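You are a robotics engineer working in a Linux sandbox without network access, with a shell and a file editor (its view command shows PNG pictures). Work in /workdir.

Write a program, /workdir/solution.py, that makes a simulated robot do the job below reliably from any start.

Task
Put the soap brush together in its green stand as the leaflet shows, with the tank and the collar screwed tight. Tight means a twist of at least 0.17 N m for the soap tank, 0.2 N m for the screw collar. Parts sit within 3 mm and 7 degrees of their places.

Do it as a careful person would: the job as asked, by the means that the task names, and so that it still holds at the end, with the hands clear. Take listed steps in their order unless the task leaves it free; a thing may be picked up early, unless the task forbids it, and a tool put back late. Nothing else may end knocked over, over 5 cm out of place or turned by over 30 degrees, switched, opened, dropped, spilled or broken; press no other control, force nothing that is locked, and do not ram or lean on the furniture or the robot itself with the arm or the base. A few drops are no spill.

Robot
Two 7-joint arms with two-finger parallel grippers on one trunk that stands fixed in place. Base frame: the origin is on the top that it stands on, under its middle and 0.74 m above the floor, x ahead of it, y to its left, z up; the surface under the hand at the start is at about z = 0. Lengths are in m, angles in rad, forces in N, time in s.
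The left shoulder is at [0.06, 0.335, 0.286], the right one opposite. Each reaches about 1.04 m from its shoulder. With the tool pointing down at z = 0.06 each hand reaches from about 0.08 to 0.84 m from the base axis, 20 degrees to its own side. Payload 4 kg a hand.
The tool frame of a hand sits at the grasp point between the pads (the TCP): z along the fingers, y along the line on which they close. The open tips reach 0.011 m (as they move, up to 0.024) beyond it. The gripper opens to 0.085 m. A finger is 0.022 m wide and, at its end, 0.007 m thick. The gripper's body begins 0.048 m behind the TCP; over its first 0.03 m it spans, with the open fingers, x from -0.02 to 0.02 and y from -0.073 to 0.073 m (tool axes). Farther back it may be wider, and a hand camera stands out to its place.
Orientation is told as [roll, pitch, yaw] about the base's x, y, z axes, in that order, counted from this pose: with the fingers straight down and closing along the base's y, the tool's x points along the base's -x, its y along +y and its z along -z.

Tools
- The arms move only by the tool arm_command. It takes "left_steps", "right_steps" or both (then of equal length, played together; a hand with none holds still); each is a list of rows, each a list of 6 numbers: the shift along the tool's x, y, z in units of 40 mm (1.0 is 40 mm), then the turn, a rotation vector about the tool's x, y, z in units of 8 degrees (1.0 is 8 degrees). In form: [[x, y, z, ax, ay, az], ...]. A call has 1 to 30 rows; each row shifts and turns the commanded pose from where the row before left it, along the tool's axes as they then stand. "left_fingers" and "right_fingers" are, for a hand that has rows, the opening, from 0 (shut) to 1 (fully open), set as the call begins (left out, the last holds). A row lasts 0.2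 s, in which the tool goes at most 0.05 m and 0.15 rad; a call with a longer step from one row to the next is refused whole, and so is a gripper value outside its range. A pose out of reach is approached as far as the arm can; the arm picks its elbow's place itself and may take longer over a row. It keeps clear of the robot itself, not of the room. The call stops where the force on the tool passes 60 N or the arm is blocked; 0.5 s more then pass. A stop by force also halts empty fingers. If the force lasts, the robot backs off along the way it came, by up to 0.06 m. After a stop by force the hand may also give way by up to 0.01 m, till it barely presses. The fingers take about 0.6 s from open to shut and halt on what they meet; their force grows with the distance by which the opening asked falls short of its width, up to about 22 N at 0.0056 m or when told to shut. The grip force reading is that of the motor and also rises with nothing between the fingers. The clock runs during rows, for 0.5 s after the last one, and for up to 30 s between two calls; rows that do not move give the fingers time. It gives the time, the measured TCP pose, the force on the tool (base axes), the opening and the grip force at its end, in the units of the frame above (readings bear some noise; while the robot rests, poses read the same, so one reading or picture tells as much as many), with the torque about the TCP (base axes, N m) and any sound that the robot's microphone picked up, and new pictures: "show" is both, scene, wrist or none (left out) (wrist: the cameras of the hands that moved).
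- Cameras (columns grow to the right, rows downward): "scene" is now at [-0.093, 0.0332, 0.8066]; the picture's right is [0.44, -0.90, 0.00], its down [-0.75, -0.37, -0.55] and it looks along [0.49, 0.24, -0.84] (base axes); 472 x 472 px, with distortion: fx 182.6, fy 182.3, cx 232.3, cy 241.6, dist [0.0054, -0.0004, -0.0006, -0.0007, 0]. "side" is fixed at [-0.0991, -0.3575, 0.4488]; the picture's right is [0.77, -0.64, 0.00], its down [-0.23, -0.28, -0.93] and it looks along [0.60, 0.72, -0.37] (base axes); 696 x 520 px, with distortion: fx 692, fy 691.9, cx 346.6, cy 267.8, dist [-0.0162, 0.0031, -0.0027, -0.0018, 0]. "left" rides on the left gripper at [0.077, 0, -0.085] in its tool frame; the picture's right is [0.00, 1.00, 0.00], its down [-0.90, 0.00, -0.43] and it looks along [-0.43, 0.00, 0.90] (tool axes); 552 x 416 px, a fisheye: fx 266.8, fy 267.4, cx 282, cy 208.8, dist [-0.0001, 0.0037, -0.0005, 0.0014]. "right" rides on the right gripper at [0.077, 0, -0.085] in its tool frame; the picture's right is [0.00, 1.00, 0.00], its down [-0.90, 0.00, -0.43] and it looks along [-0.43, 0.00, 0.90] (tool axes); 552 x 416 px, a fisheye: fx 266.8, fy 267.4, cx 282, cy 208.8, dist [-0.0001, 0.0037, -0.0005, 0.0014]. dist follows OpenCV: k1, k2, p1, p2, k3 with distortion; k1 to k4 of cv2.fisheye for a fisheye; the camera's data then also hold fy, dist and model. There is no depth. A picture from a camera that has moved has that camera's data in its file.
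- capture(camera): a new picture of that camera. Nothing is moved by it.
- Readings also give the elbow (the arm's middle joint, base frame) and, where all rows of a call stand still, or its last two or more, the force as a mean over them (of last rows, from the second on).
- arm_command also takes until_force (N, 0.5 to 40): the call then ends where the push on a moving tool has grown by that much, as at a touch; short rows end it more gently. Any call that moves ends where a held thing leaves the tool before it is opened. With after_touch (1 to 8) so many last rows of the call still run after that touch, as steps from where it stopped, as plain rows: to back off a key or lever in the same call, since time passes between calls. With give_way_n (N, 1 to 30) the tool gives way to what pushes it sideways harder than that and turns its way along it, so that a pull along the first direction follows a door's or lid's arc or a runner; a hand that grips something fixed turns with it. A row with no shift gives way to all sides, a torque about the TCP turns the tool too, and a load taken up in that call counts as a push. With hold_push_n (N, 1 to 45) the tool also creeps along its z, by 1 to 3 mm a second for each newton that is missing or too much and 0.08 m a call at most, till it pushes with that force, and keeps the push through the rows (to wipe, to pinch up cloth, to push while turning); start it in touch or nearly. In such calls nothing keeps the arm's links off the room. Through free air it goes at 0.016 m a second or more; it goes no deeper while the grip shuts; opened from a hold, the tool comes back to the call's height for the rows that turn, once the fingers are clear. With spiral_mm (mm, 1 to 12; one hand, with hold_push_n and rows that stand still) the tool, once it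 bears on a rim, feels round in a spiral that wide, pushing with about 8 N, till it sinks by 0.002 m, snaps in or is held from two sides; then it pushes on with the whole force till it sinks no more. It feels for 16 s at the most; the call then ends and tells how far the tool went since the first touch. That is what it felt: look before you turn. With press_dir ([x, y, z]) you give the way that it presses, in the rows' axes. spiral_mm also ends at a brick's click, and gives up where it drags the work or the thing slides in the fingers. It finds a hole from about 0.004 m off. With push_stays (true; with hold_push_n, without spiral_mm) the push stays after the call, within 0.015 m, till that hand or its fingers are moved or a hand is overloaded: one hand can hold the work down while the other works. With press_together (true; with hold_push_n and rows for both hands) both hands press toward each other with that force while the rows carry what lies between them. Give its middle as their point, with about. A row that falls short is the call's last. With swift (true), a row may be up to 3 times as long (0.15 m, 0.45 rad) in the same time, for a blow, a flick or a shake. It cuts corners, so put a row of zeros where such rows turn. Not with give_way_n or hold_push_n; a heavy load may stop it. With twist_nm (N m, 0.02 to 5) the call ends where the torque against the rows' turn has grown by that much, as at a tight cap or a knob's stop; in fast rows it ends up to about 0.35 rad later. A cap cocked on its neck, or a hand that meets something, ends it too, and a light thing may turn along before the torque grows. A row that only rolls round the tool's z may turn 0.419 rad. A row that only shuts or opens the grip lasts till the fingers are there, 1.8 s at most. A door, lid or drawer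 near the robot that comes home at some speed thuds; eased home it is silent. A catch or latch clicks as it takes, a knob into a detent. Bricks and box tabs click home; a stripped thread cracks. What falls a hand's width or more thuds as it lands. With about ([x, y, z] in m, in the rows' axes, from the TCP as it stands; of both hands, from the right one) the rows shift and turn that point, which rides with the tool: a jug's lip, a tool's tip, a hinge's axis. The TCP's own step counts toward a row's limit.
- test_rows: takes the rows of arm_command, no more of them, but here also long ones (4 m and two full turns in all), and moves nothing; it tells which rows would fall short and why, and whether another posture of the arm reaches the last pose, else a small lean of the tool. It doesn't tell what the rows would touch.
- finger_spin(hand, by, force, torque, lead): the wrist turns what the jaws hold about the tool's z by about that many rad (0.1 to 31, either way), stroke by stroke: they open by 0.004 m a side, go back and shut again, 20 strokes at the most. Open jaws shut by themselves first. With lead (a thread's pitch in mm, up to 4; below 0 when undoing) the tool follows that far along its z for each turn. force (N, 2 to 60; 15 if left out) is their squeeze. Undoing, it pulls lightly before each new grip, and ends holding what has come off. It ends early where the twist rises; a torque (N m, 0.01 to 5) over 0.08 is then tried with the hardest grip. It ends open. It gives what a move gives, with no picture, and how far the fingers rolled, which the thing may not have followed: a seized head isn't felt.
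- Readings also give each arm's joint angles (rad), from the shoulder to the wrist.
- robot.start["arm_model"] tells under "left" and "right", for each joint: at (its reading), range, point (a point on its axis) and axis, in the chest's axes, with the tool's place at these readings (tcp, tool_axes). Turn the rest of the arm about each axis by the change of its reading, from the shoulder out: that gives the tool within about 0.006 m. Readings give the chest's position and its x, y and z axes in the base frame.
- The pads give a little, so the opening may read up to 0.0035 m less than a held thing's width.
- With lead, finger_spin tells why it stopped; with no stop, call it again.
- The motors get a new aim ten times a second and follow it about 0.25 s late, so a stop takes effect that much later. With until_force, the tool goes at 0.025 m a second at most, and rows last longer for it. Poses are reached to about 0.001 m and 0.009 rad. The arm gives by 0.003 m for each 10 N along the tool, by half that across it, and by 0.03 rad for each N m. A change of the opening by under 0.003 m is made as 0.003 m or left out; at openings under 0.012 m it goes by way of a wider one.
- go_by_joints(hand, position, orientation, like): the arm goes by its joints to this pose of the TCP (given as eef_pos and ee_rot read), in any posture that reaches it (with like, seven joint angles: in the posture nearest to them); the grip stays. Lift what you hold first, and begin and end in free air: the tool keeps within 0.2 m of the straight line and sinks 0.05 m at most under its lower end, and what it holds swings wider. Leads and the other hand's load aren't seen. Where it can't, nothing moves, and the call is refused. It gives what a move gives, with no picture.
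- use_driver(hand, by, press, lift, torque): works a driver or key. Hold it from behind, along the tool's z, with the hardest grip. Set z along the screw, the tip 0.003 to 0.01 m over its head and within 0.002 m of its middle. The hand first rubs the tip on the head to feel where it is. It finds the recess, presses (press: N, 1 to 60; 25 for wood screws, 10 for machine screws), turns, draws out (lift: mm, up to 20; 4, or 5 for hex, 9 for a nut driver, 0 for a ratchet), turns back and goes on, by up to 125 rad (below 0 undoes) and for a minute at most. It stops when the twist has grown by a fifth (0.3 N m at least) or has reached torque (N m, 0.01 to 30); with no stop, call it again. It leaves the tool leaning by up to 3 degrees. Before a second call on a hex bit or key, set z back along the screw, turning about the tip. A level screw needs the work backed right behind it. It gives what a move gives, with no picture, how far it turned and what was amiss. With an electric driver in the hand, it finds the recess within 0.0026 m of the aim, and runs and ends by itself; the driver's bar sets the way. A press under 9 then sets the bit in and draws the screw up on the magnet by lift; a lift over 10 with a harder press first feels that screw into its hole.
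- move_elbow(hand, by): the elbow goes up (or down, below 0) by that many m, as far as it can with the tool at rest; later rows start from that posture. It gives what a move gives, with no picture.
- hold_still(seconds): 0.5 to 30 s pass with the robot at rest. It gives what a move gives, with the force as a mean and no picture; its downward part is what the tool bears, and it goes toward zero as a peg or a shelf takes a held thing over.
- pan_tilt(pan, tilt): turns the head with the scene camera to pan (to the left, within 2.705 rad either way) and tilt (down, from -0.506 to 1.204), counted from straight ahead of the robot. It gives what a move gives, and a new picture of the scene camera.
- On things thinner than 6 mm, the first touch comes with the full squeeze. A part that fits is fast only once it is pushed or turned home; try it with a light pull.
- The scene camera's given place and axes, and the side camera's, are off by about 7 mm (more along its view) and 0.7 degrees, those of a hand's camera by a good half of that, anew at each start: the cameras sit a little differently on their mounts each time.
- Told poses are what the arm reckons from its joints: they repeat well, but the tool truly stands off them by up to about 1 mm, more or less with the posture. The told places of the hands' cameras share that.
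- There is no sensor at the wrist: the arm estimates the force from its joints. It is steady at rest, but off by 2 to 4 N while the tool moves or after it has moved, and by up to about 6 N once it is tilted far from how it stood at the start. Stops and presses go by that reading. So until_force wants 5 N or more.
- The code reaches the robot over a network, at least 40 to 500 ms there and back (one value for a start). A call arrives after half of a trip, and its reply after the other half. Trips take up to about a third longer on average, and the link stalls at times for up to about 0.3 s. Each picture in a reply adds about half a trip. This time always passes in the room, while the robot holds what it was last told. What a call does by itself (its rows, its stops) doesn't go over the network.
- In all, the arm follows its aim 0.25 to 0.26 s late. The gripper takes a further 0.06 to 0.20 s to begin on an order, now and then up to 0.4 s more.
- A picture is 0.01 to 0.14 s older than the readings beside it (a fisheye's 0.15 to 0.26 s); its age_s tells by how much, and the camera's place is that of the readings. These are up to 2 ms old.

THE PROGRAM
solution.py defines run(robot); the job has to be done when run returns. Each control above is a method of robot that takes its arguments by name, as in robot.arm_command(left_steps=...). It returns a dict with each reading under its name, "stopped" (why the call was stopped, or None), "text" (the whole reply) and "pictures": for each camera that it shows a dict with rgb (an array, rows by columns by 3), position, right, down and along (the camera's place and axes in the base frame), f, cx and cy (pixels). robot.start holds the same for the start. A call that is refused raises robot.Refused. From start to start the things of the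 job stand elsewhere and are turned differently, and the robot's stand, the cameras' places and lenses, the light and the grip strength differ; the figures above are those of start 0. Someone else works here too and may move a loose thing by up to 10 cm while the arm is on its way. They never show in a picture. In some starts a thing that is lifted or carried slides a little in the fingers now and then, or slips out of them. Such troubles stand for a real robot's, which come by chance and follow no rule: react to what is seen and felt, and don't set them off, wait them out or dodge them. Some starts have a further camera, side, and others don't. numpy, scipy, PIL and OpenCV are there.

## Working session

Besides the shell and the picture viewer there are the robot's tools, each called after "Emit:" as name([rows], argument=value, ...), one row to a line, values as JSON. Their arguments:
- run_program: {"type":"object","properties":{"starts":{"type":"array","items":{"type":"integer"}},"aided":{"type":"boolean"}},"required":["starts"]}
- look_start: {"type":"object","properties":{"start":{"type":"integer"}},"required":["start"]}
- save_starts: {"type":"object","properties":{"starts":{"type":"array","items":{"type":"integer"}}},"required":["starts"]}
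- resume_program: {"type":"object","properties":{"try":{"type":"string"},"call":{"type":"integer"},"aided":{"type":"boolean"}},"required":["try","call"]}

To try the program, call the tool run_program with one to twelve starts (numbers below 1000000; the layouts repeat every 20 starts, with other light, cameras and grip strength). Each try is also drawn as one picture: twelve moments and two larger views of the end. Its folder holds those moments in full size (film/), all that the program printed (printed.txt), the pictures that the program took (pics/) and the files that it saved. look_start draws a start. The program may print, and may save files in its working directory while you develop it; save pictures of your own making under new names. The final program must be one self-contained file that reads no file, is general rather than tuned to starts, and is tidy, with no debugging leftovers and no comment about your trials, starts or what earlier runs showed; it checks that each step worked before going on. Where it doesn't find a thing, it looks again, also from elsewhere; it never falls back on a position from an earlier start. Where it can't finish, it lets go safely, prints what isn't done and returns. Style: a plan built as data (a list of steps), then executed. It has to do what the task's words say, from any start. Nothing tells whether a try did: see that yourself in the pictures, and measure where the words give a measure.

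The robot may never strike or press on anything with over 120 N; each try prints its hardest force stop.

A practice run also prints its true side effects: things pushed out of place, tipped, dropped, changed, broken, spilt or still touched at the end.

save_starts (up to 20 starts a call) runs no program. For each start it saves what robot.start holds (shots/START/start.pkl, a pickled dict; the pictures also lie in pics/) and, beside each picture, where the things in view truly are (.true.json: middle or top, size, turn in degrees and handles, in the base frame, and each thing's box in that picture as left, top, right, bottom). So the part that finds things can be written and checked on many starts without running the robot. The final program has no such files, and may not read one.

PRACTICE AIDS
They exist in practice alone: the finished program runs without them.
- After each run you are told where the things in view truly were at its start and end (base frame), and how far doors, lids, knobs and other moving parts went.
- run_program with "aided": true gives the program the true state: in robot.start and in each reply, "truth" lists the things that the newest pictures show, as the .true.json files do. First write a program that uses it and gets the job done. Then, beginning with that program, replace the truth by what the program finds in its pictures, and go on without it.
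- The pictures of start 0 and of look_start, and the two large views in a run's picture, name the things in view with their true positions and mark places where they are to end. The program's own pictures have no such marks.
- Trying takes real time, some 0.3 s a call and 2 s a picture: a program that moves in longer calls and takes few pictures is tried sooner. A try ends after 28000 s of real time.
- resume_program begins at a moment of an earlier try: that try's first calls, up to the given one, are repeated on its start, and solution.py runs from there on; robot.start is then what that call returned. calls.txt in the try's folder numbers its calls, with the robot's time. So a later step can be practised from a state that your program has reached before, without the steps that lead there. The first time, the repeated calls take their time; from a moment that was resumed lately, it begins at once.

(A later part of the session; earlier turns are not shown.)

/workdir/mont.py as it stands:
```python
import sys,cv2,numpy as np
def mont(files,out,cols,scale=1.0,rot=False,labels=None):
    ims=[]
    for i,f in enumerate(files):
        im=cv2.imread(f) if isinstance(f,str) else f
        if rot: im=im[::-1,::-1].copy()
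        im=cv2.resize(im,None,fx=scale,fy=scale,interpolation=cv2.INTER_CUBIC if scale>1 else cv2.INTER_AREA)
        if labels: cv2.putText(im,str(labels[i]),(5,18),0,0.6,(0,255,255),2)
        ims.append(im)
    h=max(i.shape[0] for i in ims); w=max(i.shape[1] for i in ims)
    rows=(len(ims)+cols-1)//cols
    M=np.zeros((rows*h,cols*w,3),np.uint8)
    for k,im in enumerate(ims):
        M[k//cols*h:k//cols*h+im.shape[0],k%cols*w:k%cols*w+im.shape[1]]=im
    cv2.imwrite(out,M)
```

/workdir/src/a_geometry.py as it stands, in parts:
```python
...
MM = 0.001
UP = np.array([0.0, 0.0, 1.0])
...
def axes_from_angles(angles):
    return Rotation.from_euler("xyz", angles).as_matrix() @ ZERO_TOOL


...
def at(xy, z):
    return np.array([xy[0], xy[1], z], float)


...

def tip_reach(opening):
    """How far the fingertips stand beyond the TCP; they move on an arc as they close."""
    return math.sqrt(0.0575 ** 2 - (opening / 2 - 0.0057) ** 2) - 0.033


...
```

View /workdir/v/a.png

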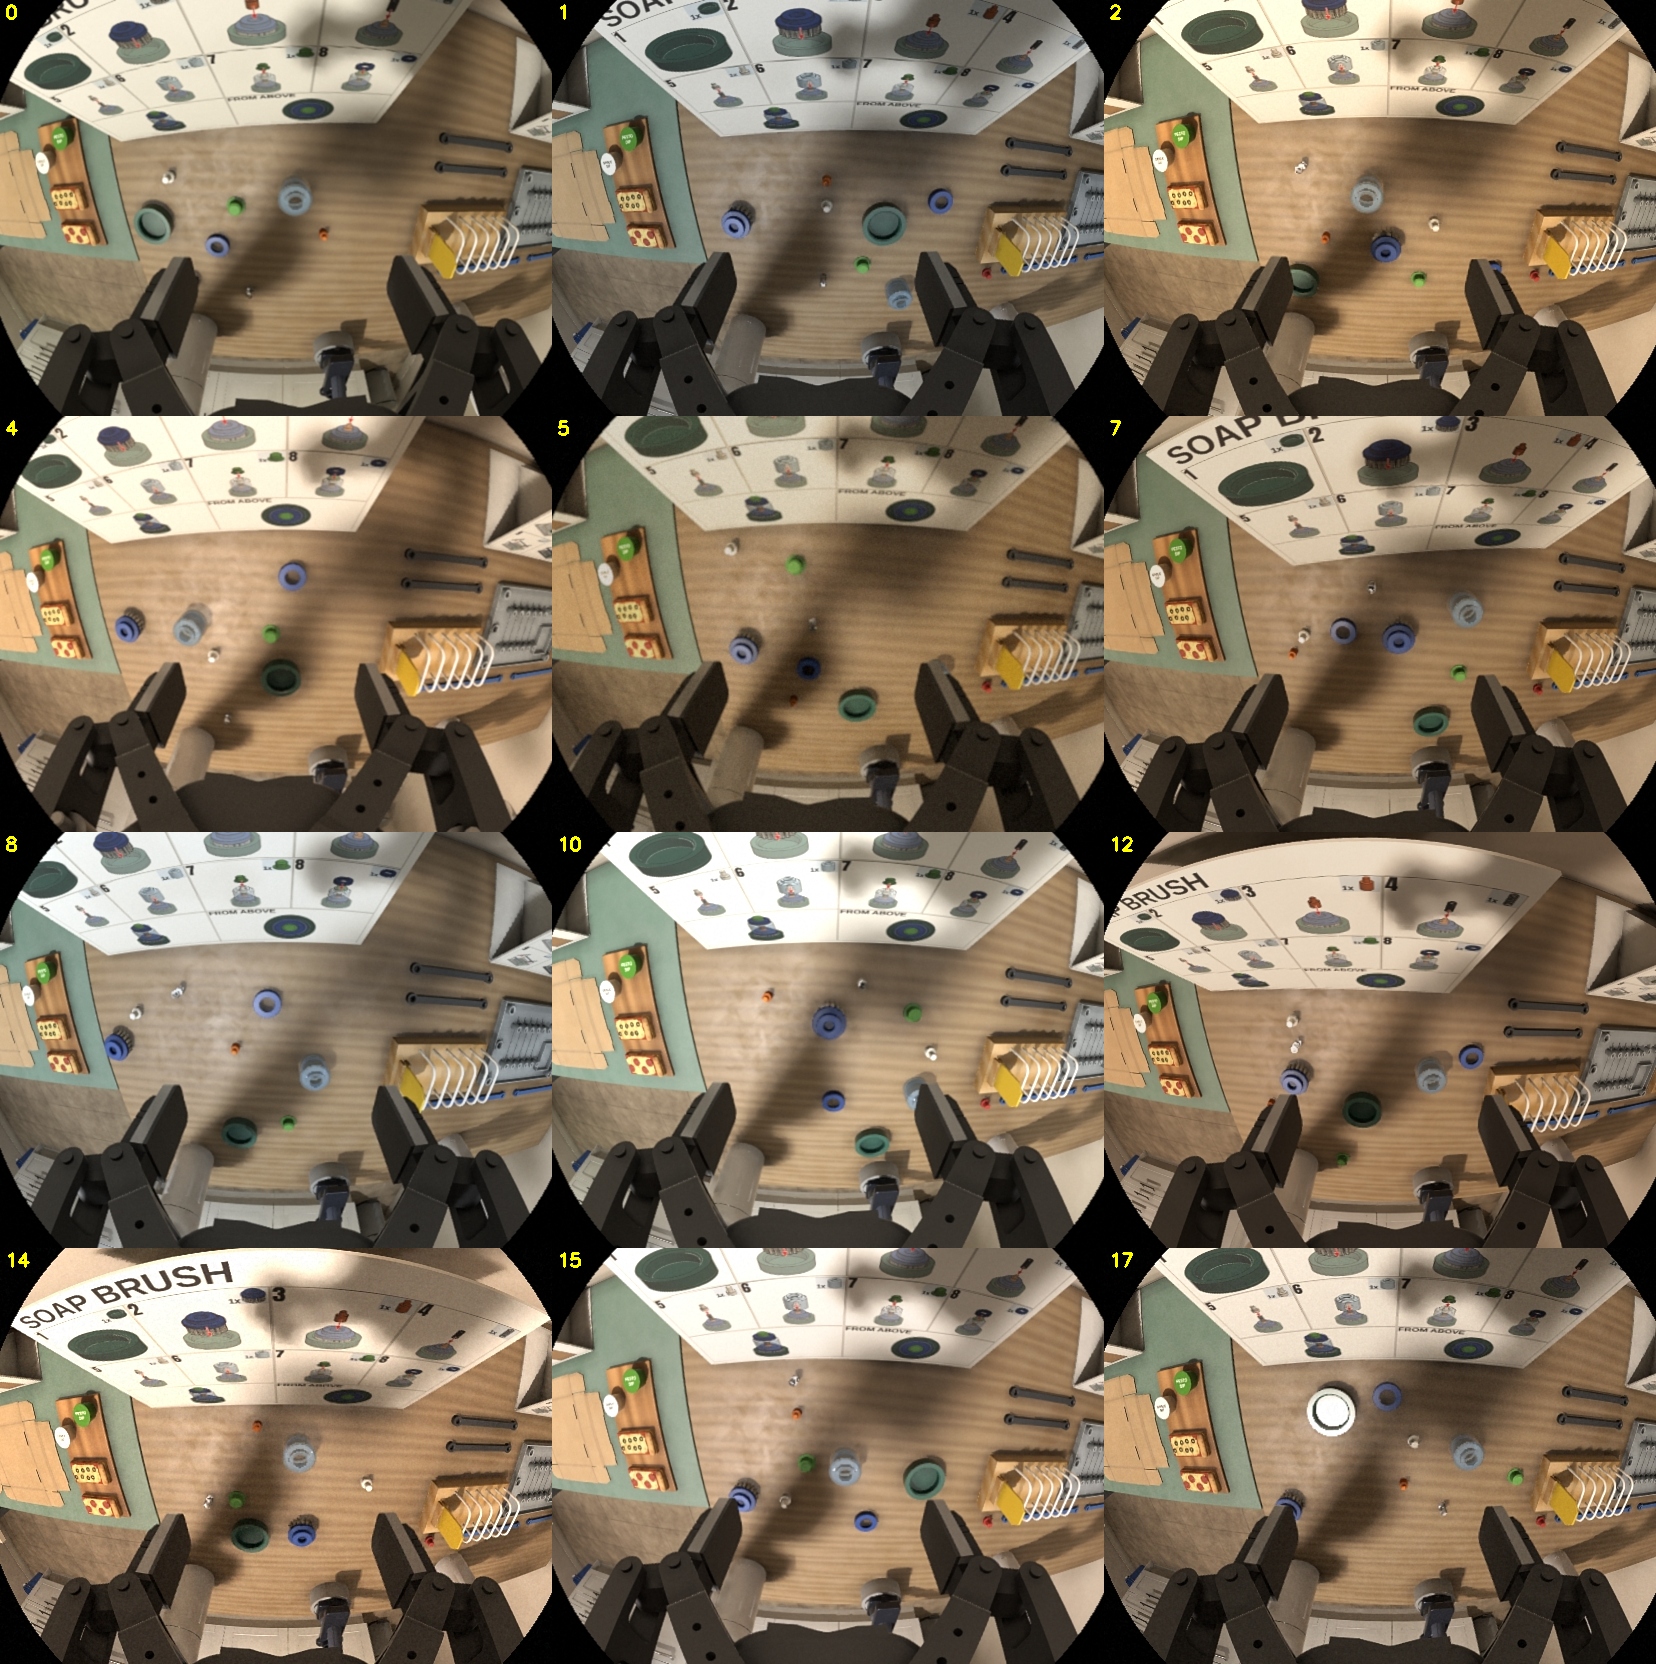

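```bash
cd /workdir && python3 - <<'E'
import pickle,json,glob,numpy as np
s=pickle.load(open('shots/3/start.pkl','rb'))
print(s.keys())
m=s['arm_model']['left']
for k in m: print(k, np.round(np.array(m[k]),3).tolist())
# compact layouts
N=["brush stand","bristle head","soap valve","pump spring","pump piston","soap tank","pump button","screw collar"]
L={}
for i in range(20):
    T={};O=[]
    for f in glob.glob(f'shots/{i}/pics/*.true.json'):
        t=json.load(open(f)); t=t.get('things',t) if isinstance(t,dict) else t
        for x in t:
            key=(x['name'],tuple(x['centre']))
            T[key]=x
    L[i]=list(T.values())
    d={x['name']:x for x in L[i]}
    print(i,' '.join('%d,%d'%(d[n]['centre'][0]*1000,d[n]['centre'][1]*1000) if n in d else '-' for n in N), [ (x['centre'][:2],x['yaw']) for x in L[i] if x['name']=='leaflet'], d.get('caddy divider',{}).get('centre'))
pickle.dump(L,open('dev/layouts.pkl','wb'))
names={}
for i in L:
    for x in L[i]: names.setdefault(x['name'],(x['size'],x['foot_top_z'],x['yaw']))
for n in names:
    if n not in N: print(n,names[n])
E
cat dev/e15.py | head -50; cat dev/e17.py | head -60
```

```text
dict_keys(['stopped', 'text', 'time_s', 'left_eef_pos', 'left_ee_rot', 'left_wrist_force', 'left_torque', 'left_width', 'left_finger_force', 'left_joint angles', 'left_elbow', 'right_eef_pos', 'right_ee_rot', 'right_wrist_force', 'right_torque', 'right_width', 'right_finger_force', 'right_joint angles', 'right_elbow', 'chest position', 'chest axes', 'head pan, tilt', 'pictures', 'arm_model'])
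at [0.512, 0.132, 1.04, 1.718, -0.117, 1.359, -2.593]
range [[-3.054, 3.054], [-2.199, 2.199], [-3.054, 3.054], [0.035, 2.531], [-3.054, 3.054], [-2.042, 2.042], [-3.054, 3.054]]
point [[0.06, 0.33, -0.128], [0.063, 0.335, 0.0], [0.09, 0.327, 0.209], [0.117, 0.308, 0.416], [0.294, 0.408, 0.372], [0.383, 0.462, 0.349], [0.383, 0.462, 0.182]]
axis [[0.0, 0.0, -1.0], [0.49, 0.872, 0.0], [0.115, -0.065, 0.991], [-0.497, 0.86, 0.114], [0.834, 0.509, -0.211], [-0.521, 0.853, 0.0], [-0.0, -0.0, -1.0]]
def run(robot):
    g = Rig2(robot); h = 'left'; H = 'right'
    c = np.array([0.365, 0.1355]); a = math.radians(55)
    o = g.cmd(h, [[0]*6]*2, fingers=0.75); g.sync(h); g.sync(H)
    y0 = a - math.pi
    for d in (0, -0.6, -0.8, -1.0, -1.2, -1.4, -1.6, -1.8, 0, 0.6, 0.8, 1.0, 1.2, 1.4, 1.6, 1.8, 0):
        o = g.move(h, [c[0], c[1], 0.086], ori(y0 + d), until_force=8, quiet=True)
        print(d, round(o['left_ee_rot'][2] - y0, 2), o['left_wrist_force'], o['left_torque'], o['right_wrist_force'], o['stopped'], [l for l in o['text'].split('\n') if not l.startswith(('left_', 'right_', 'chest', 'head', 'time', 'right joints', 'left joints'))])
def run(robot):
    g = Rig2(robot); h = 'left'
    def look(o, tag='', h='left'):
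        T = truth(o)
        print(tag, o[h+'_eef_pos'], o[h+'_ee_rot'], 'F', o[h+'_wrist_force'], 'T', o[h+'_torque'][2], o[h+'_width'], o[h+'_joint angles'][2], o[h+'_joint angles'][6], [(n[-5:], T[n]['foot_top_z'][0], T[n]['yaw']) for n in ('brush stand', 'bristle head', 'soap tank', 'screw collar', 'pump button') if n in T], [l for l in o['text'].split('\n') if not l.startswith(('left', 'right_', 'chest', 'head', 'time'))])
    c = np.array([0.365, 0.136])
    for stroke in range(6):
        o = g.cmd(h, [[0]*6]*3, hold_push_n=12); look(o, 'press')
        for k in range(3):
            o = g.cmd(h, [[0,0,0,0,0,2]]*3 + [[0]*6]*1, hold_push_n=12); look(o, 'turn')
        z = o[h+'_eef_pos'][2]
        o = g.cmd(h, [[0,0,-0.09,0,0,0]]); look(o, 'ease')
        o = g.cmd(h, [[0]*6]*2, fingers=0.7); look(o, 'open')
        o = g.cmd(h, [[0,0,0,0,0,-2.4]]*7+[[0,0,0,0,0,-1.2]]); look(o, 'back')
        g.last = o = robot.move_elbow(hand=h, by=0.1); look(o, 'elbow')
        g.sync(h)
        g.move(h, [c[0], c[1], z], ori(2.6), quiet=True)
        o = g.cmd(h, [[0]*6]*2, fingers=0.); look(o, 'shut')Traceback (most recent call last):
    return bound(*args, **kwds)
numpy._core._exceptions._UFuncOutputCastingError: Cannot cast ufunc 'multiply' output from dtype('float64') to dtype('bool') with casting rule 'same_kind'

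During handling of the above exception, another exception occurred:

Traceback (most recent call last):
  File "<stdin>", line 5, in <module>
numpy._core._exceptions._UFuncOutputCastingError: Cannot cast ufunc 'multiply' output from dtype('float64') to dtype('bool') with casting rule 'same_kind'
```

```bash
cd /workdir && python3 - <<'E'
import pickle,json,glob,numpy as np
s=pickle.load(open('shots/3/start.pkl','rb'))
m=s['arm_model']['left']
print({k:m[k] for k in m if k not in ('at','range','point','axis')})
N=["brush stand","bristle head","soap valve","pump spring","pump piston","soap tank","pump button","screw collar"]
L={}
for i in range(20):
    T={};O=[]
    for f in glob.glob(f'shots/{i}/pics/*.true.json'):
        t=json.load(open(f)); t=t.get('things',t) if isinstance(t,dict) else t
        for x in t:
            key=(x['name'],tuple(x['centre']))
            T[key]=x
    L[i]=list(T.values())
    d={x['name']:x for x in L[i]}
    print(i,' '.join('%d,%d'%(d[n]['centre'][0]*1000,d[n]['centre'][1]*1000) if n in d else '-' for n in N), [ (x['centre'][:2],x['yaw']) for x in L[i] if x['name']=='leaflet'], d.get('caddy divider',{}).get('centre'))
pickle.dump(L,open('dev/layouts.pkl','wb'))
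names={}
for i in L:
    for x in L[i]: names.setdefault(x['name'],(x['size'],x['foot_top_z'],x['yaw']))
for n in names:
    if n not in N: print(n,names[n])
E
```

```text
{'slides': [False, False, False, False, False, False, False], 'tcp': [0.3828, 0.4618, 0.0398], 'tool_axes': [[-1.0, 0.0002, 0.0004], [0.0002, 1.0, -0.0003], [-0.0004, -0.0003, -1.0]]}
0 350,363 213,323 331,54 197,191 440,313 409,106 383,204 305,244 [([0.612, 0.195], -88.0)] [0.328, -0.143, 0.081]
1 356,30 363,286 434,127 233,137 391,127 199,-14 264,62 397,-71 [([0.611, 0.09], -89.0)] [0.328, -0.193, 0.081]
2 220,286 313,113 326,222 458,253 358,29 418,143 228,45 245,-106 [([0.633, 0.114], -90.0)] [0.328, -0.193, 0.081]
3 364,137 482,302 367,303 269,80 243,190 271,6 443,-129 491,196 [([0.637, 0.11], -90.0)] [0.328, -0.193, 0.081]
4 270,118 379,408 221,345 156,234 319,243 381,275 361,135 465,99 [] [0.328, -0.093, 0.081]
5 194,67 332,272 206,195 376,148 507,273 272,-83 475,173 284,160 [] [0.328, -0.193, 0.081]
6 376,261 384,135 547,413 262,90 320,63 150,225 400,48 252,270 [] [0.328, -0.143, 0.081]
7 151,18 362,94 322,285 448,138 360,258 416,-12 277,-26 368,187 [([0.599, 0.064], -84.0)] [0.328, -0.193, 0.081]
8 163,209 371,430 364,199 467,287 433,375 326,63 190,106 443,142 [] [0.328, -0.093, 0.081]
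9 414,328 395,111 404,40 146,204 203,141 276,-21 405,192 315,117 [] [0.328, -0.143, 0.081]
10 130,30 416,122 456,221 476,71 355,-59 273,-45 428,-18 247,115 [([0.637, 0.11], -90.0)] [0.328, -0.193, 0.081]
11 186,262 352,142 324,269 505,48 394,67 180,42 273,-24 463,238 [([0.637, 0.11], -90.0)] [0.328, -0.193, 0.081]
12 244,165 316,287 249,356 383,276 429,277 331,41 85,220 359,-33 [([0.578, 0.226], -92.0)] [0.278, -0.093, 0.081]
13 465,295 360,255 285,233 340,66 223,-31 255,122 369,-49 343,136 [([0.637, 0.11], -90.0)] [0.328, -0.193, 0.081]
14 217,182 231,81 443,158 299,255 337,-33 402,92 300,203 216,-107 [([0.574, 0.126], -90.0)] [0.278, -0.193, 0.081]
15 337,-42 296,290 454,180 508,182 288,210 367,102 364,168 238,57 [([0.637, 0.11], -90.0)] [0.328, -0.193, 0.081]
16 428,189 276,151 338,299 311,94 391,57 217,-28 290,31 476,32 [] [0.328, -0.193, 0.081]
17 462,207 275,308 329,91 275,16 410,77 398,-10 339,-124 483,121 [] [0.328, -0.193, 0.081]
18 119,77 453,317 309,189 427,191 294,-34 299,63 410,19 318,244 [] [0.328, -0.193, 0.081]
19 285,287 339,-20 482,168 482,36 354,145 283,158 417,249 433,93 [([0.637, 0.11], -90.0)] [0.328, -0.193, 0.081]
caddy divider ([0.051, 0.004, 0.098], [0.032, 0.13], 0.0)
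salami slice ([0.1, 0.05, 0.021], [0.01, 0.031], -90.0)
olive slice ([0.1, 0.05, 0.021], [0.01, 0.031], -90.0)
plate hoop ([0.005, 0.096, 0.095], [0.004, 0.099], -90.0)
serving board ([0.124, 0.27, 0.01], [0.0, 0.01], -90.0)
leaflet ([0.42, 0.193, 0.265], [0.0, 0.265], -88.0)
pesto dip ([0.044, 0.044, 0.027], [0.01, 0.037], -90.0)
garlic dip ([0.044, 0.044, 0.027], [0.01, 0.037], -90.0)
short rail ([0.188, 0.02, 0.01], [0.0, 0.01], -90.0)
hoop holder ([0.212, 0.112, 0.052], [0.0, 0.052], -90.0)
drain bung ([0.022, 0.022, 0.025], [0.0, 0.025], -90.0)
```

```bash
cd /workdir && cat > /tmp/v3.py <<'E'
import pickle,sys,cv2,numpy as np
sys.path.insert(0,'/workdir')
from mont import mont
ims=[];lab=[]
for s,k in [(1,7),(8,7),(12,6),(17,8)]:
    S=pickle.load(open(f'runs/020_start{s}/survey.pkl','rb'))
    rgb=S[k]['pic']['rgb']; f=cv2.GaussianBlur(rgb.astype(np.float32),(0,0),0.8)
    l=np.log(f+6)
    warm=l[...,0]-l[...,2]; green=l[...,1]-0.5*(l[...,0]+l[...,2])
    print(s,np.median(warm[150:300,200:350]),np.median(green[150:300,200:350]))
    ims.append(rgb[:,:,::-1].copy())
    ims.append(cv2.applyColorMap(np.clip((warm+0.2)/1.2*255,0,255).astype(np.uint8),cv2.COLORMAP_TURBO))
    ims.append(cv2.applyColorMap(np.clip((green+0.2)/0.4*255,0,255).astype(np.uint8),cv2.COLORMAP_TURBO))
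mont(ims,'v/a.png',3,1.0)
E
python3 /tmp/v3.py
```

```text
1 0.2920065 0.026566267
8 0.27677917 0.0245924
12 0.5479996 0.033102274
17 0.4303491 0.032202244
```

View /workdir/v/a.png

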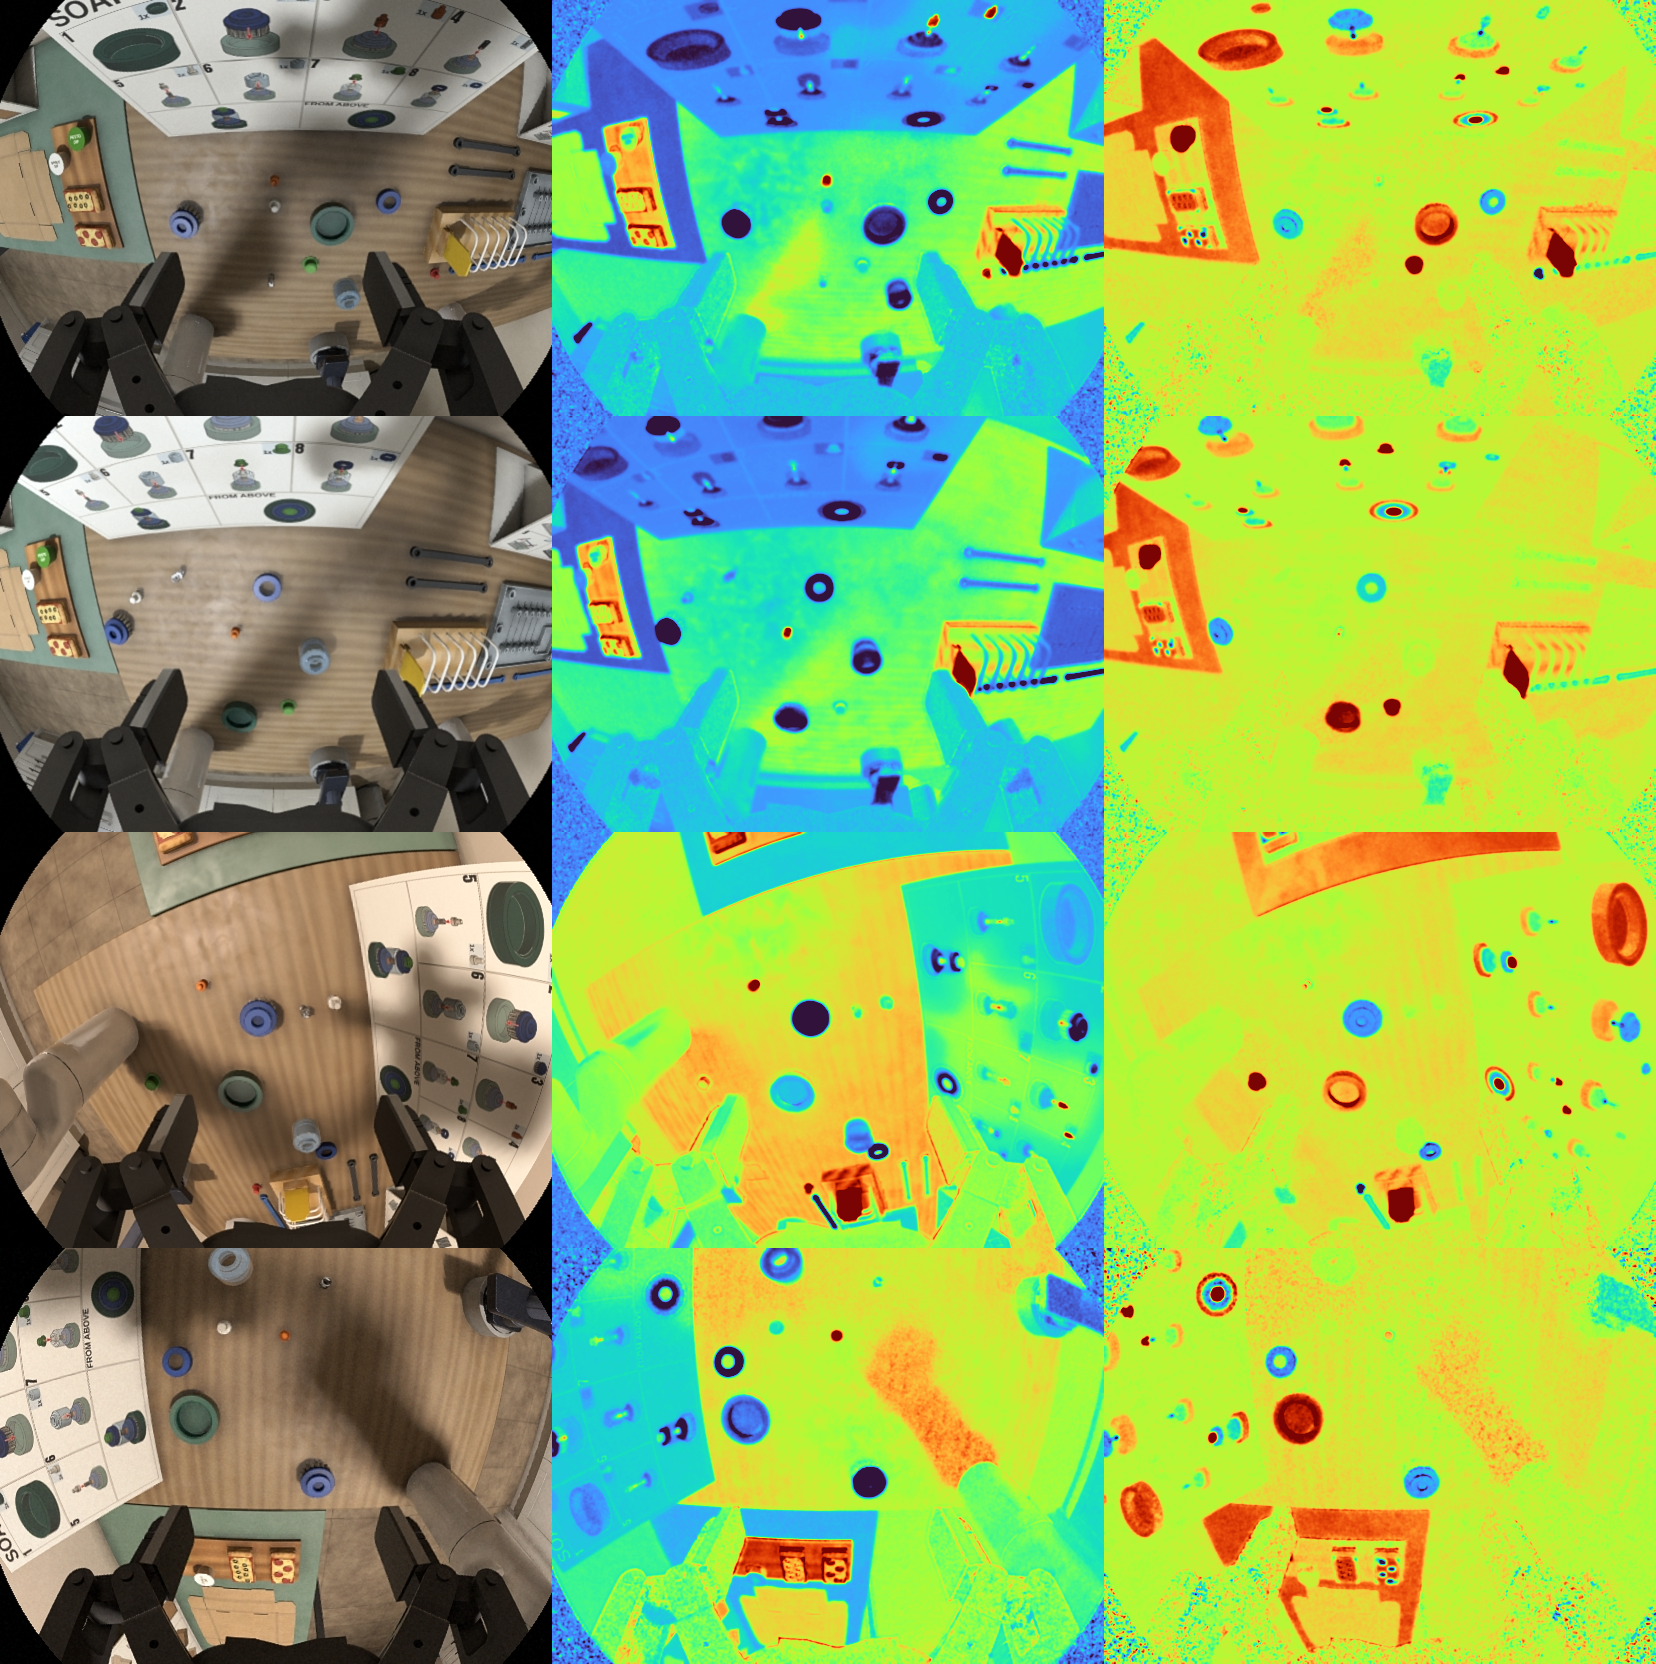

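```bash
cd /workdir && ls runs/004_start3/pics runs/005_start3/pics runs/007_start3/pics runs/018_start3/pics runs/003_start0/pics | grep -v json | tr '\n' ' '; cat runs/018_start3/pics/$(ls runs/018_start3/pics | grep json | head -1) | head -c 900
```

```text
runs/003_start0/pics: 000_left.png 000_right.png 000_scene.png 000_side.png 003_left.png 006_left.png 010_left.png 012_left.png 016_left.png 018_left.png 022_left.png 024_left.png 028_left.png 033_left.png 035_left.png 039_left.png 042_left.png 045_left.png 048_left.png  runs/004_start3/pics: 000_left.png 000_right.png 000_scene.png 000_side.png 003_left.png 004_left.png 008_left.png 009_left.png 011_left.png 017_left.png 018_left.png 019_left.png 021_left.png 022_left.png 023_left.png 029_left.png 030_left.png 032_left.png 038_left.png 039_left.png 040_left.png 041_left.png  runs/005_start3/pics: 042_left.png 043_right.png 045_left.png 046_left.png 047_left.png 049_left.png 051_left.png 052_left.png 053_left.png 054_left.png 056_left.png 057_left.png 058_left.png 059_left.png 060_left.png 062_left.png 063_left.png 066_left.png 067_left.png 068_left.png 069_left.png 071_left.png 072_left.png 073_left.png 074_left.png 076_left.png 077_left.png 078_left.png 081_left.png 082_left.png 083_left.png 085_left.png 086_left.png 087_left.png  runs/007_start3/pics: 062_left.png 063_right.png 064_left.png 069_left.png 070_left.png 073_left.png 074_left.png 075_left.png 076_left.png 078_left.png 079_left.png 080_left.png 081_left.png 082_left.png 084_left.png 085_left.png 086_left.png 087_left.png 090_left.png 091_left.png 093_left.png 094_left.png 095_left.png 096_left.png 098_left.png 099_left.png  runs/018_start3/pics: 249_left.png 250_left.png 252_left.png 253_left.png 254_left.png 256_left.png 257_left.png 258_left.png 259_left.png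 260_left.png 261_left.png 262_left.png 263_left.png 264_left.png 265_side.png 266_left.png 267_left.png 269_left.png 270_left.png 272_left.png 273_left.png 274_left.png 275_left.png 276_left.png 277_left.png 278_left.png 279_left.png 280_left.png 281_side.png {"position": [0.5133, -0.1671, 0.2559], "right": [-0.5134, -0.8581, 0.0043], "down": [-0.7735, 0.465, 0.4308], "along": [-0.3716, 0.2179, -0.9024], "f": 266.8, "cx": 282.0, "cy": 208.8, "fy": 267.4, "dist": [-0.0001, 0.0037, -0.0005, 0.0014], "model": "fisheye", "age_s": 0.227}
```

```bash
cd /workdir && python3 - <<'E'
import cv2,glob
from mont import mont
fs=['runs/004_start3/pics/%s_left.png'%n for n in ('004','009','017','021','023','032')]+['runs/007_start3/pics/%s_left.png'%n for n in ('064','073','078','082','090','094')]+['runs/018_start3/pics/%s_left.png'%n for n in ('249','254','261','266','272','278')]
ims=[cv2.imread(f)[90:400,150:410] for f in fs]
mont(ims,'v/a.png',6,1.25,rot=True,labels=[f[-12:-9] for f in fs])
E
```

```text
(no output)
```

View /workdir/v/a.png

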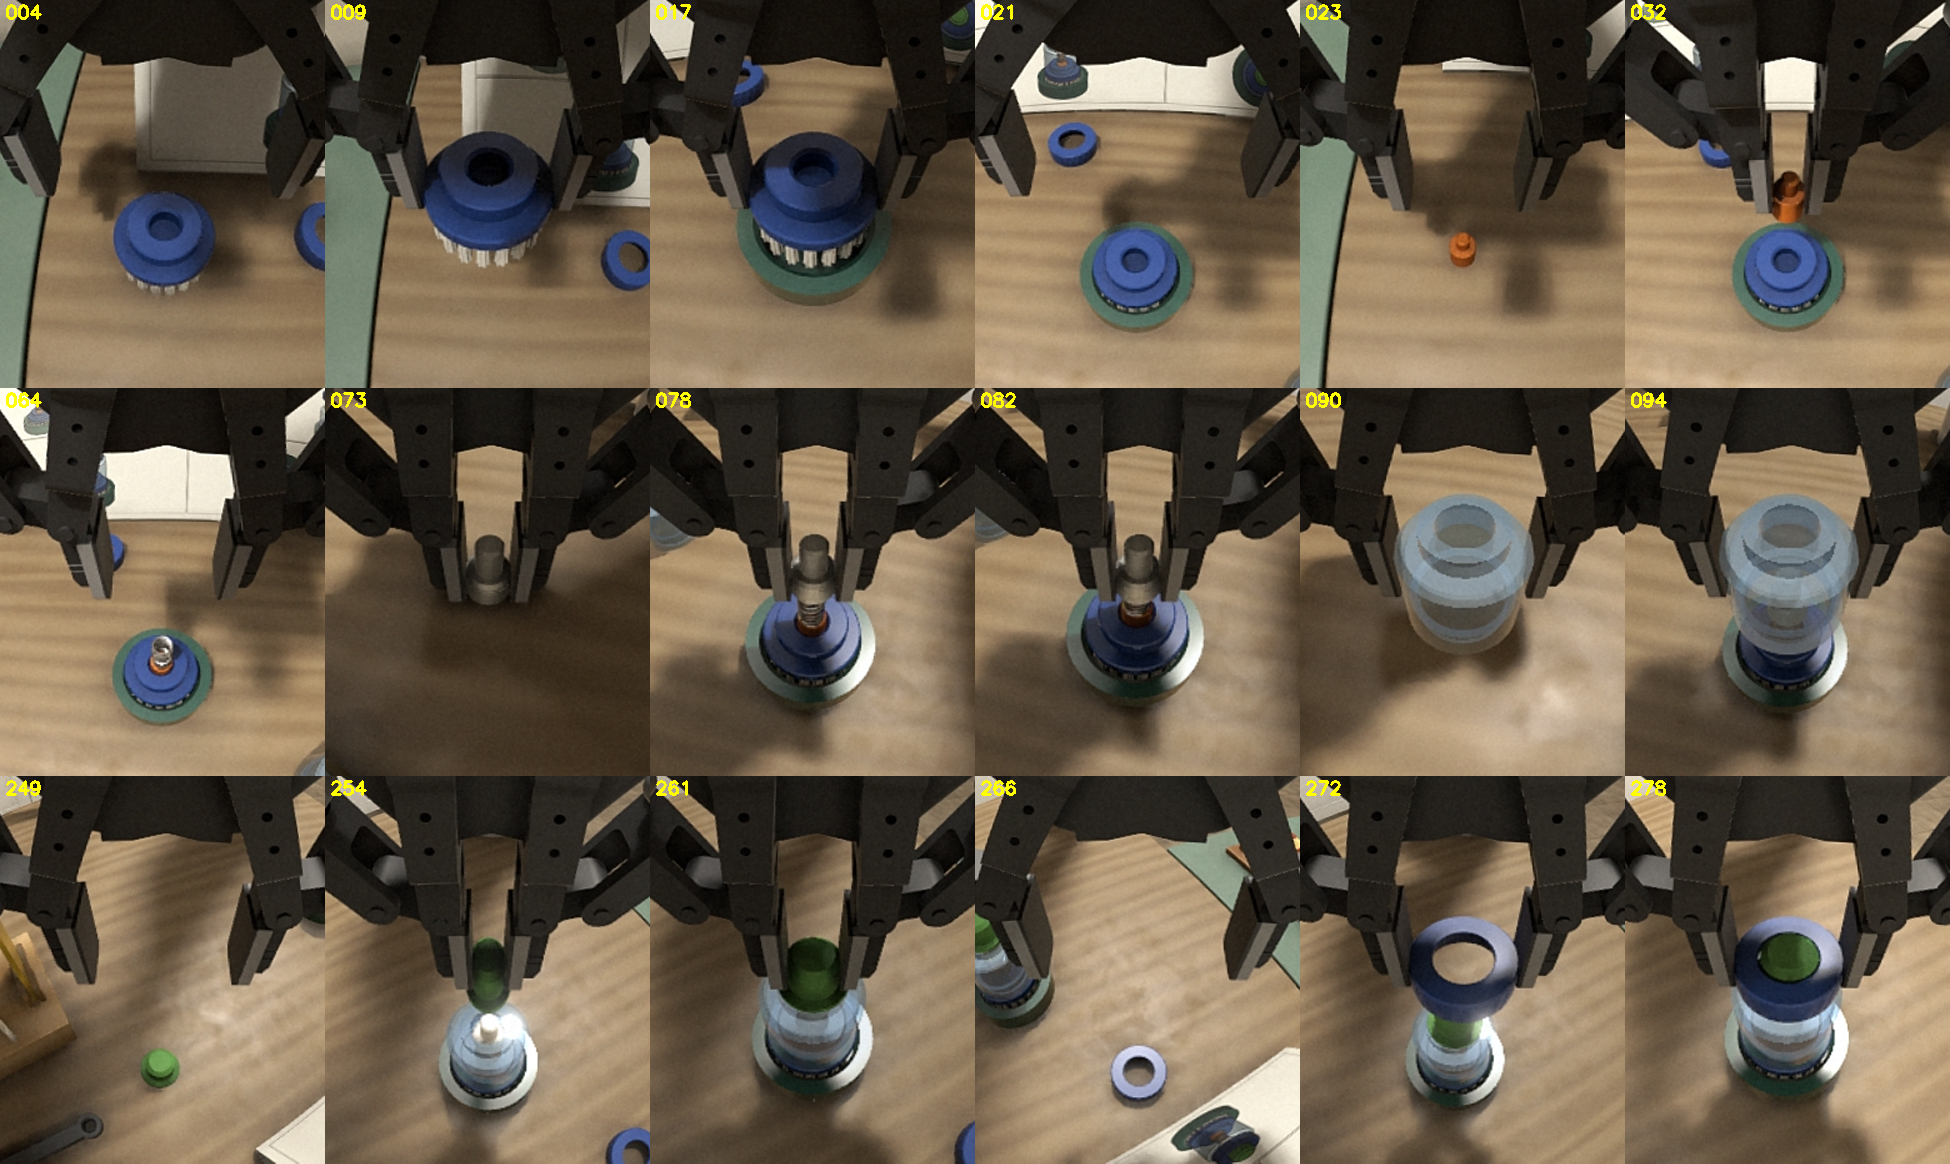

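```bash
cd /workdir && cat > src/b_parts.py <<'E'


# ---------------------------------------------------------------- the parts

@dataclass(frozen=True, eq=False)
class Part:
    """A turned shape. Its sizes are in mm; heights count from its own foot, `seat` from the table."""

    name: str
    outline: tuple          # half cross-section as (radius, height) corners
    seat: float             # height of its foot in the finished brush
    width: float = 0.0      # between the pads when it is held
    tips: float = 0.0       # height of the fingertips when it is held
    thread: float = 0.0     # how far it sinks while it is screwed home
    tight: float = 0.0      # the twist that it needs, N m
    soft: bool = False

    @property
    def radius(self):
        return max(r for r, _ in self.outline) * MM

    @property
    def height(self):
        return max(z for _, z in self.outline) * MM


STAND = Part("stand", ((0, 0), (38, 0), (38, 22), (30, 22), (28, 20), (28, 6), (0, 6)), seat=0)
HEAD = Part("bristle head", ((0, 0), (24, 0), (24, 20), (27, 20), (27, 29), (17.5, 29), (17.5, 38), (8, 38),
                             (8, 28), (0, 28)), seat=6, width=53.4, tips=21)
VALVE = Part("soap valve", ((0, 0), (7.3, 0), (7.3, 16), (4, 16), (4, 25), (0, 25)), seat=34, width=13.9, tips=11)
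SPRING = Part("pump spring", ((5, 0), (7, 0), (7, 26), (5, 26)), seat=50, width=12.9, tips=12)
PISTON = Part("pump piston", ((7.7, 0), (9.5, 0), (9.5, 12), (5, 12), (5, 28), (0, 28), (0, 10), (7.7, 10)),
              seat=66, width=19.1, tips=2)
TANK = Part("soap tank", ((18, 0), (26, 0), (26, 41), (16.5, 41), (16.5, 52), (11, 52), (11, 38), (18, 38)),
            seat=34, width=51.6, tips=20, thread=6, tight=0.17)
BUTTON = Part("pump button", ((0, 0), (16.5, 0), (16.5, 3), (11, 3), (11, 20), (0, 20)),
              seat=86, width=22, tips=7, soft=True)
COLLAR = Part("screw collar", ((17, 0), (22, 0), (22, 14), (12, 14), (12, 11), (17, 11)),
              seat=78, width=43.5, tips=3, thread=6, tight=0.2)
PARTS = (STAND, HEAD, VALVE, SPRING, PISTON, TANK, BUTTON, COLLAR)
PITCH = 3 * MM


@dataclass
class Thing:
    """A part where it is: the middle of its foot, and its axis from foot to top."""

    part: Part
    foot: np.ndarray
    axis: np.ndarray

    @property
    def middle(self):
        return self.foot + self.axis * self.part.height / 2

    def distance(self, points):
        """From each point to the cylinder that encloses the part."""
        offset = points - self.middle
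        along = offset @ self.axis
        across = np.linalg.norm(offset - along[:, None] * self.axis, axis=1)
        gaps = np.stack([across - self.part.radius, np.abs(along) - self.part.height / 2])
        return np.linalg.norm(np.maximum(gaps, 0), axis=0) + np.minimum(gaps.max(axis=0), 0)

    def spheres(self):
        """Rows of (x, y, z, radius) that fill the enclosing cylinder."""
        size = min(self.part.radius, self.part.height / 2, 0.012)
        ring = (self.part.radius - size) * across_axis(self.axis, np.arange(8) * math.pi / 4)
        centres = np.vstack([self.foot + self.axis * z + ring for z in (size, self.part.height - size)])
        return np.column_stack([centres, np.full(len(centres), 1.2 * size)])


def standing(part, xy, z=0.0):
    return Thing(part, at(xy, z), UP)
E
python3 - <<'E'
import re
s=open('/workdir/src/a_geometry.py').read()
s=s.replace('''def tip_reach(opening):''','''def unit(vectors):
    return vectors / np.maximum(np.linalg.norm(vectors, axis=-1, keepdims=True), 1e-12)


def across_axis(axis, angles):
    """Unit vectors all round an axis."""
    first = unit(np.cross(axis, [1.0, 0.0, 0.0] if abs(axis[0]) < 0.8 else [0.0, 1.0, 0.0]))
    return np.outer(np.cos(angles), first) + np.outer(np.sin(angles), np.cross(axis, first))


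def tip_reach(opening):''')
s+='''

def hand_spheres(opening):
    """Rows of (x, y, z, radius) in the tool frame that cover the gripper and its camera."""
    tip, pad = tip_reach(opening), opening / 2 + 0.004
    half = [(x, pad, tip - back, 0.007) for back in (0.005, 0.016) for x in (-0.005, 0.005)]
    half += [(0, pad + 0.006, tip - 0.034, 0.014), (0, 0.7 * pad + 0.02, -0.042, 0.018),
             (0, 0.044 + 0.12 * opening, -0.065, 0.021), (0, 0.015, -0.07, 0.024), (0, 0.018, -0.098, 0.038)]
    middle = [(0, 0, -0.135, 0.046), (0.077, 0, -0.098, 0.026), (0.055, 0, -0.125, 0.028)]
    return np.array(half + [(x, -y, z, r) for x, y, z, r in half] + middle)


def link_spheres(joints, tcp):
    """Spheres over the forearm and the wrist, down to the gripper's flange."""
    elbow, wrist = joints[3], joints[5]
    fore = [(*(elbow + (wrist - elbow) * t), 0.062) for t in np.linspace(0, 1, 7)]
    return np.array(fore + [(*(wrist + (tcp - wrist) * t), 0.052) for t in (0.15, 0.3, 0.43)])


def placed(spheres, position, axes):
    return np.column_stack([spheres[:, :3] @ axes.T + position, spheres[:, 3]])


def gap_between(first, second):
    apart = np.linalg.norm(first[:, None, :3] - second[None, :, :3], axis=2)
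    return (apart - first[:, None, 3] - second[None, :, 3]).min()
'''
open('/workdir/src/a_geometry.py','w').write(s)
E
cat > src/c_view.py <<'E'


# ---------------------------------------------------------------- pictures

class View:
    """A picture of a hand's camera. `mount` corrects the told place: a shift and a turn in the camera's axes."""

    def __init__(self, picture, mount, body):
        self.told_place = np.array(picture["position"], float)
        self.told_axes = Rotation.from_matrix(
            np.column_stack([picture["right"], picture["down"], picture["along"]])).as_matrix()
        self.focal = np.array([picture["f"], picture.get("fy", picture["f"])])
        self.centre = np.array([picture["cx"], picture["cy"]])
        self.dist = np.array(picture["dist"][:4])
        self.body = body
        self.remount(mount)
        red, green, blue = np.moveaxis(np.log(cv2.GaussianBlur(
            picture["rgb"].astype(np.float32), (0, 0), 0.7) + 6), 2, 0)
        self.colour = np.dstack([(red + green + blue) / 3, red - blue, green - (red + blue) / 2])
        self.size = np.array(self.colour.shape[1::-1])
        rows, columns = np.indices(self.colour.shape[:2])
        rim = np.hypot(columns - self.centre[0], rows - self.centre[1]) > 1.05 * self.focal[0]
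        self.usable = ~(rim | self.covered(body))

    def remount(self, mount):
        self.place = self.told_place + self.told_axes @ mount[:3]
        self.axes = self.told_axes @ Rotation.from_rotvec(mount[3:]).as_matrix()

    def project(self, points):
        local = (points - self.place) @ self.axes
        across = np.maximum(np.hypot(local[..., 0], local[..., 1]), 1e-9)
        angle = np.arctan2(across, local[..., 2])
        bent = angle * np.polyval(np.r_[self.dist[::-1], 1.0], np.minimum(angle, 1.5) ** 2)
        return self.centre + self.focal * local[..., :2] * (bent / across)[..., None]

    def covered(self, spheres, margin=0.0):
        """The pixels behind these spheres."""
        mask = np.zeros(self.colour.shape[:2], np.uint8)
        for *centre, radius in spheres:
            offset = centre - self.place
            reach = np.linalg.norm(offset)
            if reach > 1.3 * radius and offset @ self.axes[:, 2] > 0.2 * reach:
                ring = across_axis(offset / reach, np.arange(16) * math.pi / 8) * (radius + margin)
                cv2.fillConvexPoly(mask, np.round(self.project(centre + ring)).astype(np.int32), 1)
        return mask > 0

    def flag(self, mask, pixels):
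        """A mask's value at pixels; False outside the picture."""
        index = np.round(pixels).astype(int)
        inside = ((index >= 0) & (index < self.size)).all(axis=-1)
        index = np.clip(index, 0, self.size - 1)
        return inside & mask[index[..., 1], index[..., 0]]

    def sample(self, image, pixels):
        flat = pixels.reshape(len(pixels), -1, 2).astype(np.float32)
        values = cv2.remap(image, flat, None, cv2.INTER_LINEAR, borderMode=cv2.BORDER_REPLICATE)
        return values.reshape(pixels.shape[:-1] + image.shape[2:])


def table_grid(x_range, y_range, step):
    x, y = np.meshgrid(np.arange(*x_range, step), np.arange(*y_range, step), indexing="ij")
    return np.dstack([x, y, np.zeros_like(x)])


def table_tint(view):
    """Warmth and greenness of the table top in this picture."""
    pixels = view.project(table_grid((0.12, 0.48), (-0.08, 0.4), 0.01))
    return np.median(view.sample(view.colour, pixels)[view.flag(view.usable, pixels)], axis=0)[1:]


class Room:
    """What stands on the table apart from the parts: all space that no picture shows to be empty."""

    CELL, TALLEST = 0.008, 0.28
    X, Y = (-0.2, 0.9), (-0.7, 0.8)

    def __init__(self, views, things):
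        ground = table_grid(self.X, self.Y, self.CELL)
        levels = np.arange(self.CELL / 2, self.TALLEST, self.CELL)
        empty = np.zeros(ground.shape[:2] + levels.shape, bool)
        for view in views:
            bare = self.bare_table(view, things)
            for k, z in enumerate(levels):
                empty[:, :, k] |= view.flag(bare, view.project(ground + z * UP))
        solid = np.maximum.accumulate(~empty[:, :, ::-1], axis=2)[:, :, ::-1]
        self.heights = ndimage.grey_opening(solid.sum(axis=2), size=2) * self.CELL
        solid = self.heights[:, :, None] > np.arange(self.CELL / 2, self.TALLEST + 0.16, self.CELL)
        self.field = (ndimage.distance_transform_edt(~solid) - 0.5) * self.CELL

    @staticmethod
    def bare_table(view, things):
        warmth, greenness = np.moveaxis(cv2.GaussianBlur(view.colour[..., 1:], (0, 0), 1.0) - table_tint(view), 2, 0)
        bare = (warmth > -0.09) & (warmth < 0.3) & (np.abs(greenness) < 0.045)
        for thing in things:
            bare |= view.covered(thing.spheres(), margin=0.008)
        return ndimage.binary_erosion(bare, iterations=3) & view.usable

    def distance(self, points):
        index = (points - [self.X[0], self.Y[0], self.CELL / 2]) / self.CELL
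        return ndimage.map_coordinates(self.field, index.T, order=1, mode="nearest")
E
cat > dev/lib.py <<'E'
import glob, pickle, sys, os
sys.path.insert(0, '/workdir')
from mont import mont
for f in sorted(glob.glob('/workdir/src/[a-z]_*.py')):
    exec(compile(open(f).read(), f, 'exec'))
TRUE = dict(zip(["brush stand","bristle head","soap valve","pump spring","pump piston","soap tank","pump button","screw collar"], PARTS))
def true_things(t):
    return {TRUE[x['name']]: standing(TRUE[x['name']], x['centre'], x['foot_top_z'][0]) for x in (t or []) if x['name'] in TRUE}
def survey_views(s):
    S = pickle.load(open(f'/workdir/runs/020_start{s}/survey.pkl', 'rb'))
    V = []; T = {}
    for x in S:
        T.update(true_things(x['truth']))
        if x['hand'] == 'scene': continue
        v = View(x['pic'], np.zeros(6), placed(hand_spheres(0.085), np.array(x['pos']), axes_from_angles(x['rot'])))
        v.rgb = x['pic']['rgb']; v.hand = x['hand']; V.append(v)
    return V, T
SS = [0,1,2,4,5,7,8,10,12,14,15,17]
def height_picture(room, things):
    im = cv2.applyColorMap((room.heights / 0.28 * 255).astype(np.uint8), cv2.COLORMAP_TURBO)
    im = cv2.resize(im, None, fx=3, fy=3, interpolation=cv2.INTER_NEAREST)
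    for t in things:
        cv2.circle(im, (int((t.foot[1] - room.Y[0]) / room.CELL * 3 + 1.5), int((t.foot[0] - room.X[0]) / room.CELL * 3 + 1.5)), int(t.part.radius / room.CELL * 3), (255, 255, 255), 1)
    return im[::-1, ::-1].copy()
E
cat > /tmp/t.py <<'E'
exec(open('/workdir/dev/lib.py').read())
import time
ims=[]
for s in SS:
    V,T=survey_views(s); t=time.time()
    room=Room(V,T.values()); print(s,time.time()-t)
    ims.append(height_picture(room,T.values()))
mont(ims,'v/a.png',3,1.0,labels=SS)
V,T=survey_views(8); ims=[]
for v in V[2:]:
    im=v.rgb[:,:,::-1].copy(); b=Room.bare_table(v,T.values()); im[b]=im[b]*0.6+np.array([0,90,0]); im[~v.usable]=im[~v.usable]*0.6+np.array([0,0,90]); ims.append(im)
mont(ims,'v/b.png',3,1.0)
E
python3 /tmp/t.py
```

```text
0 0.6043312549591064
1 0.5990138053894043
2 0.5754048824310303
4 0.5741198062896729
5 0.5695114135742188
7 0.578486442565918
8 0.5761349201202393
10 0.5753955841064453
12 0.569011926651001
14 0.595921516418457
15 0.5768029689788818
17 0.585169792175293
```

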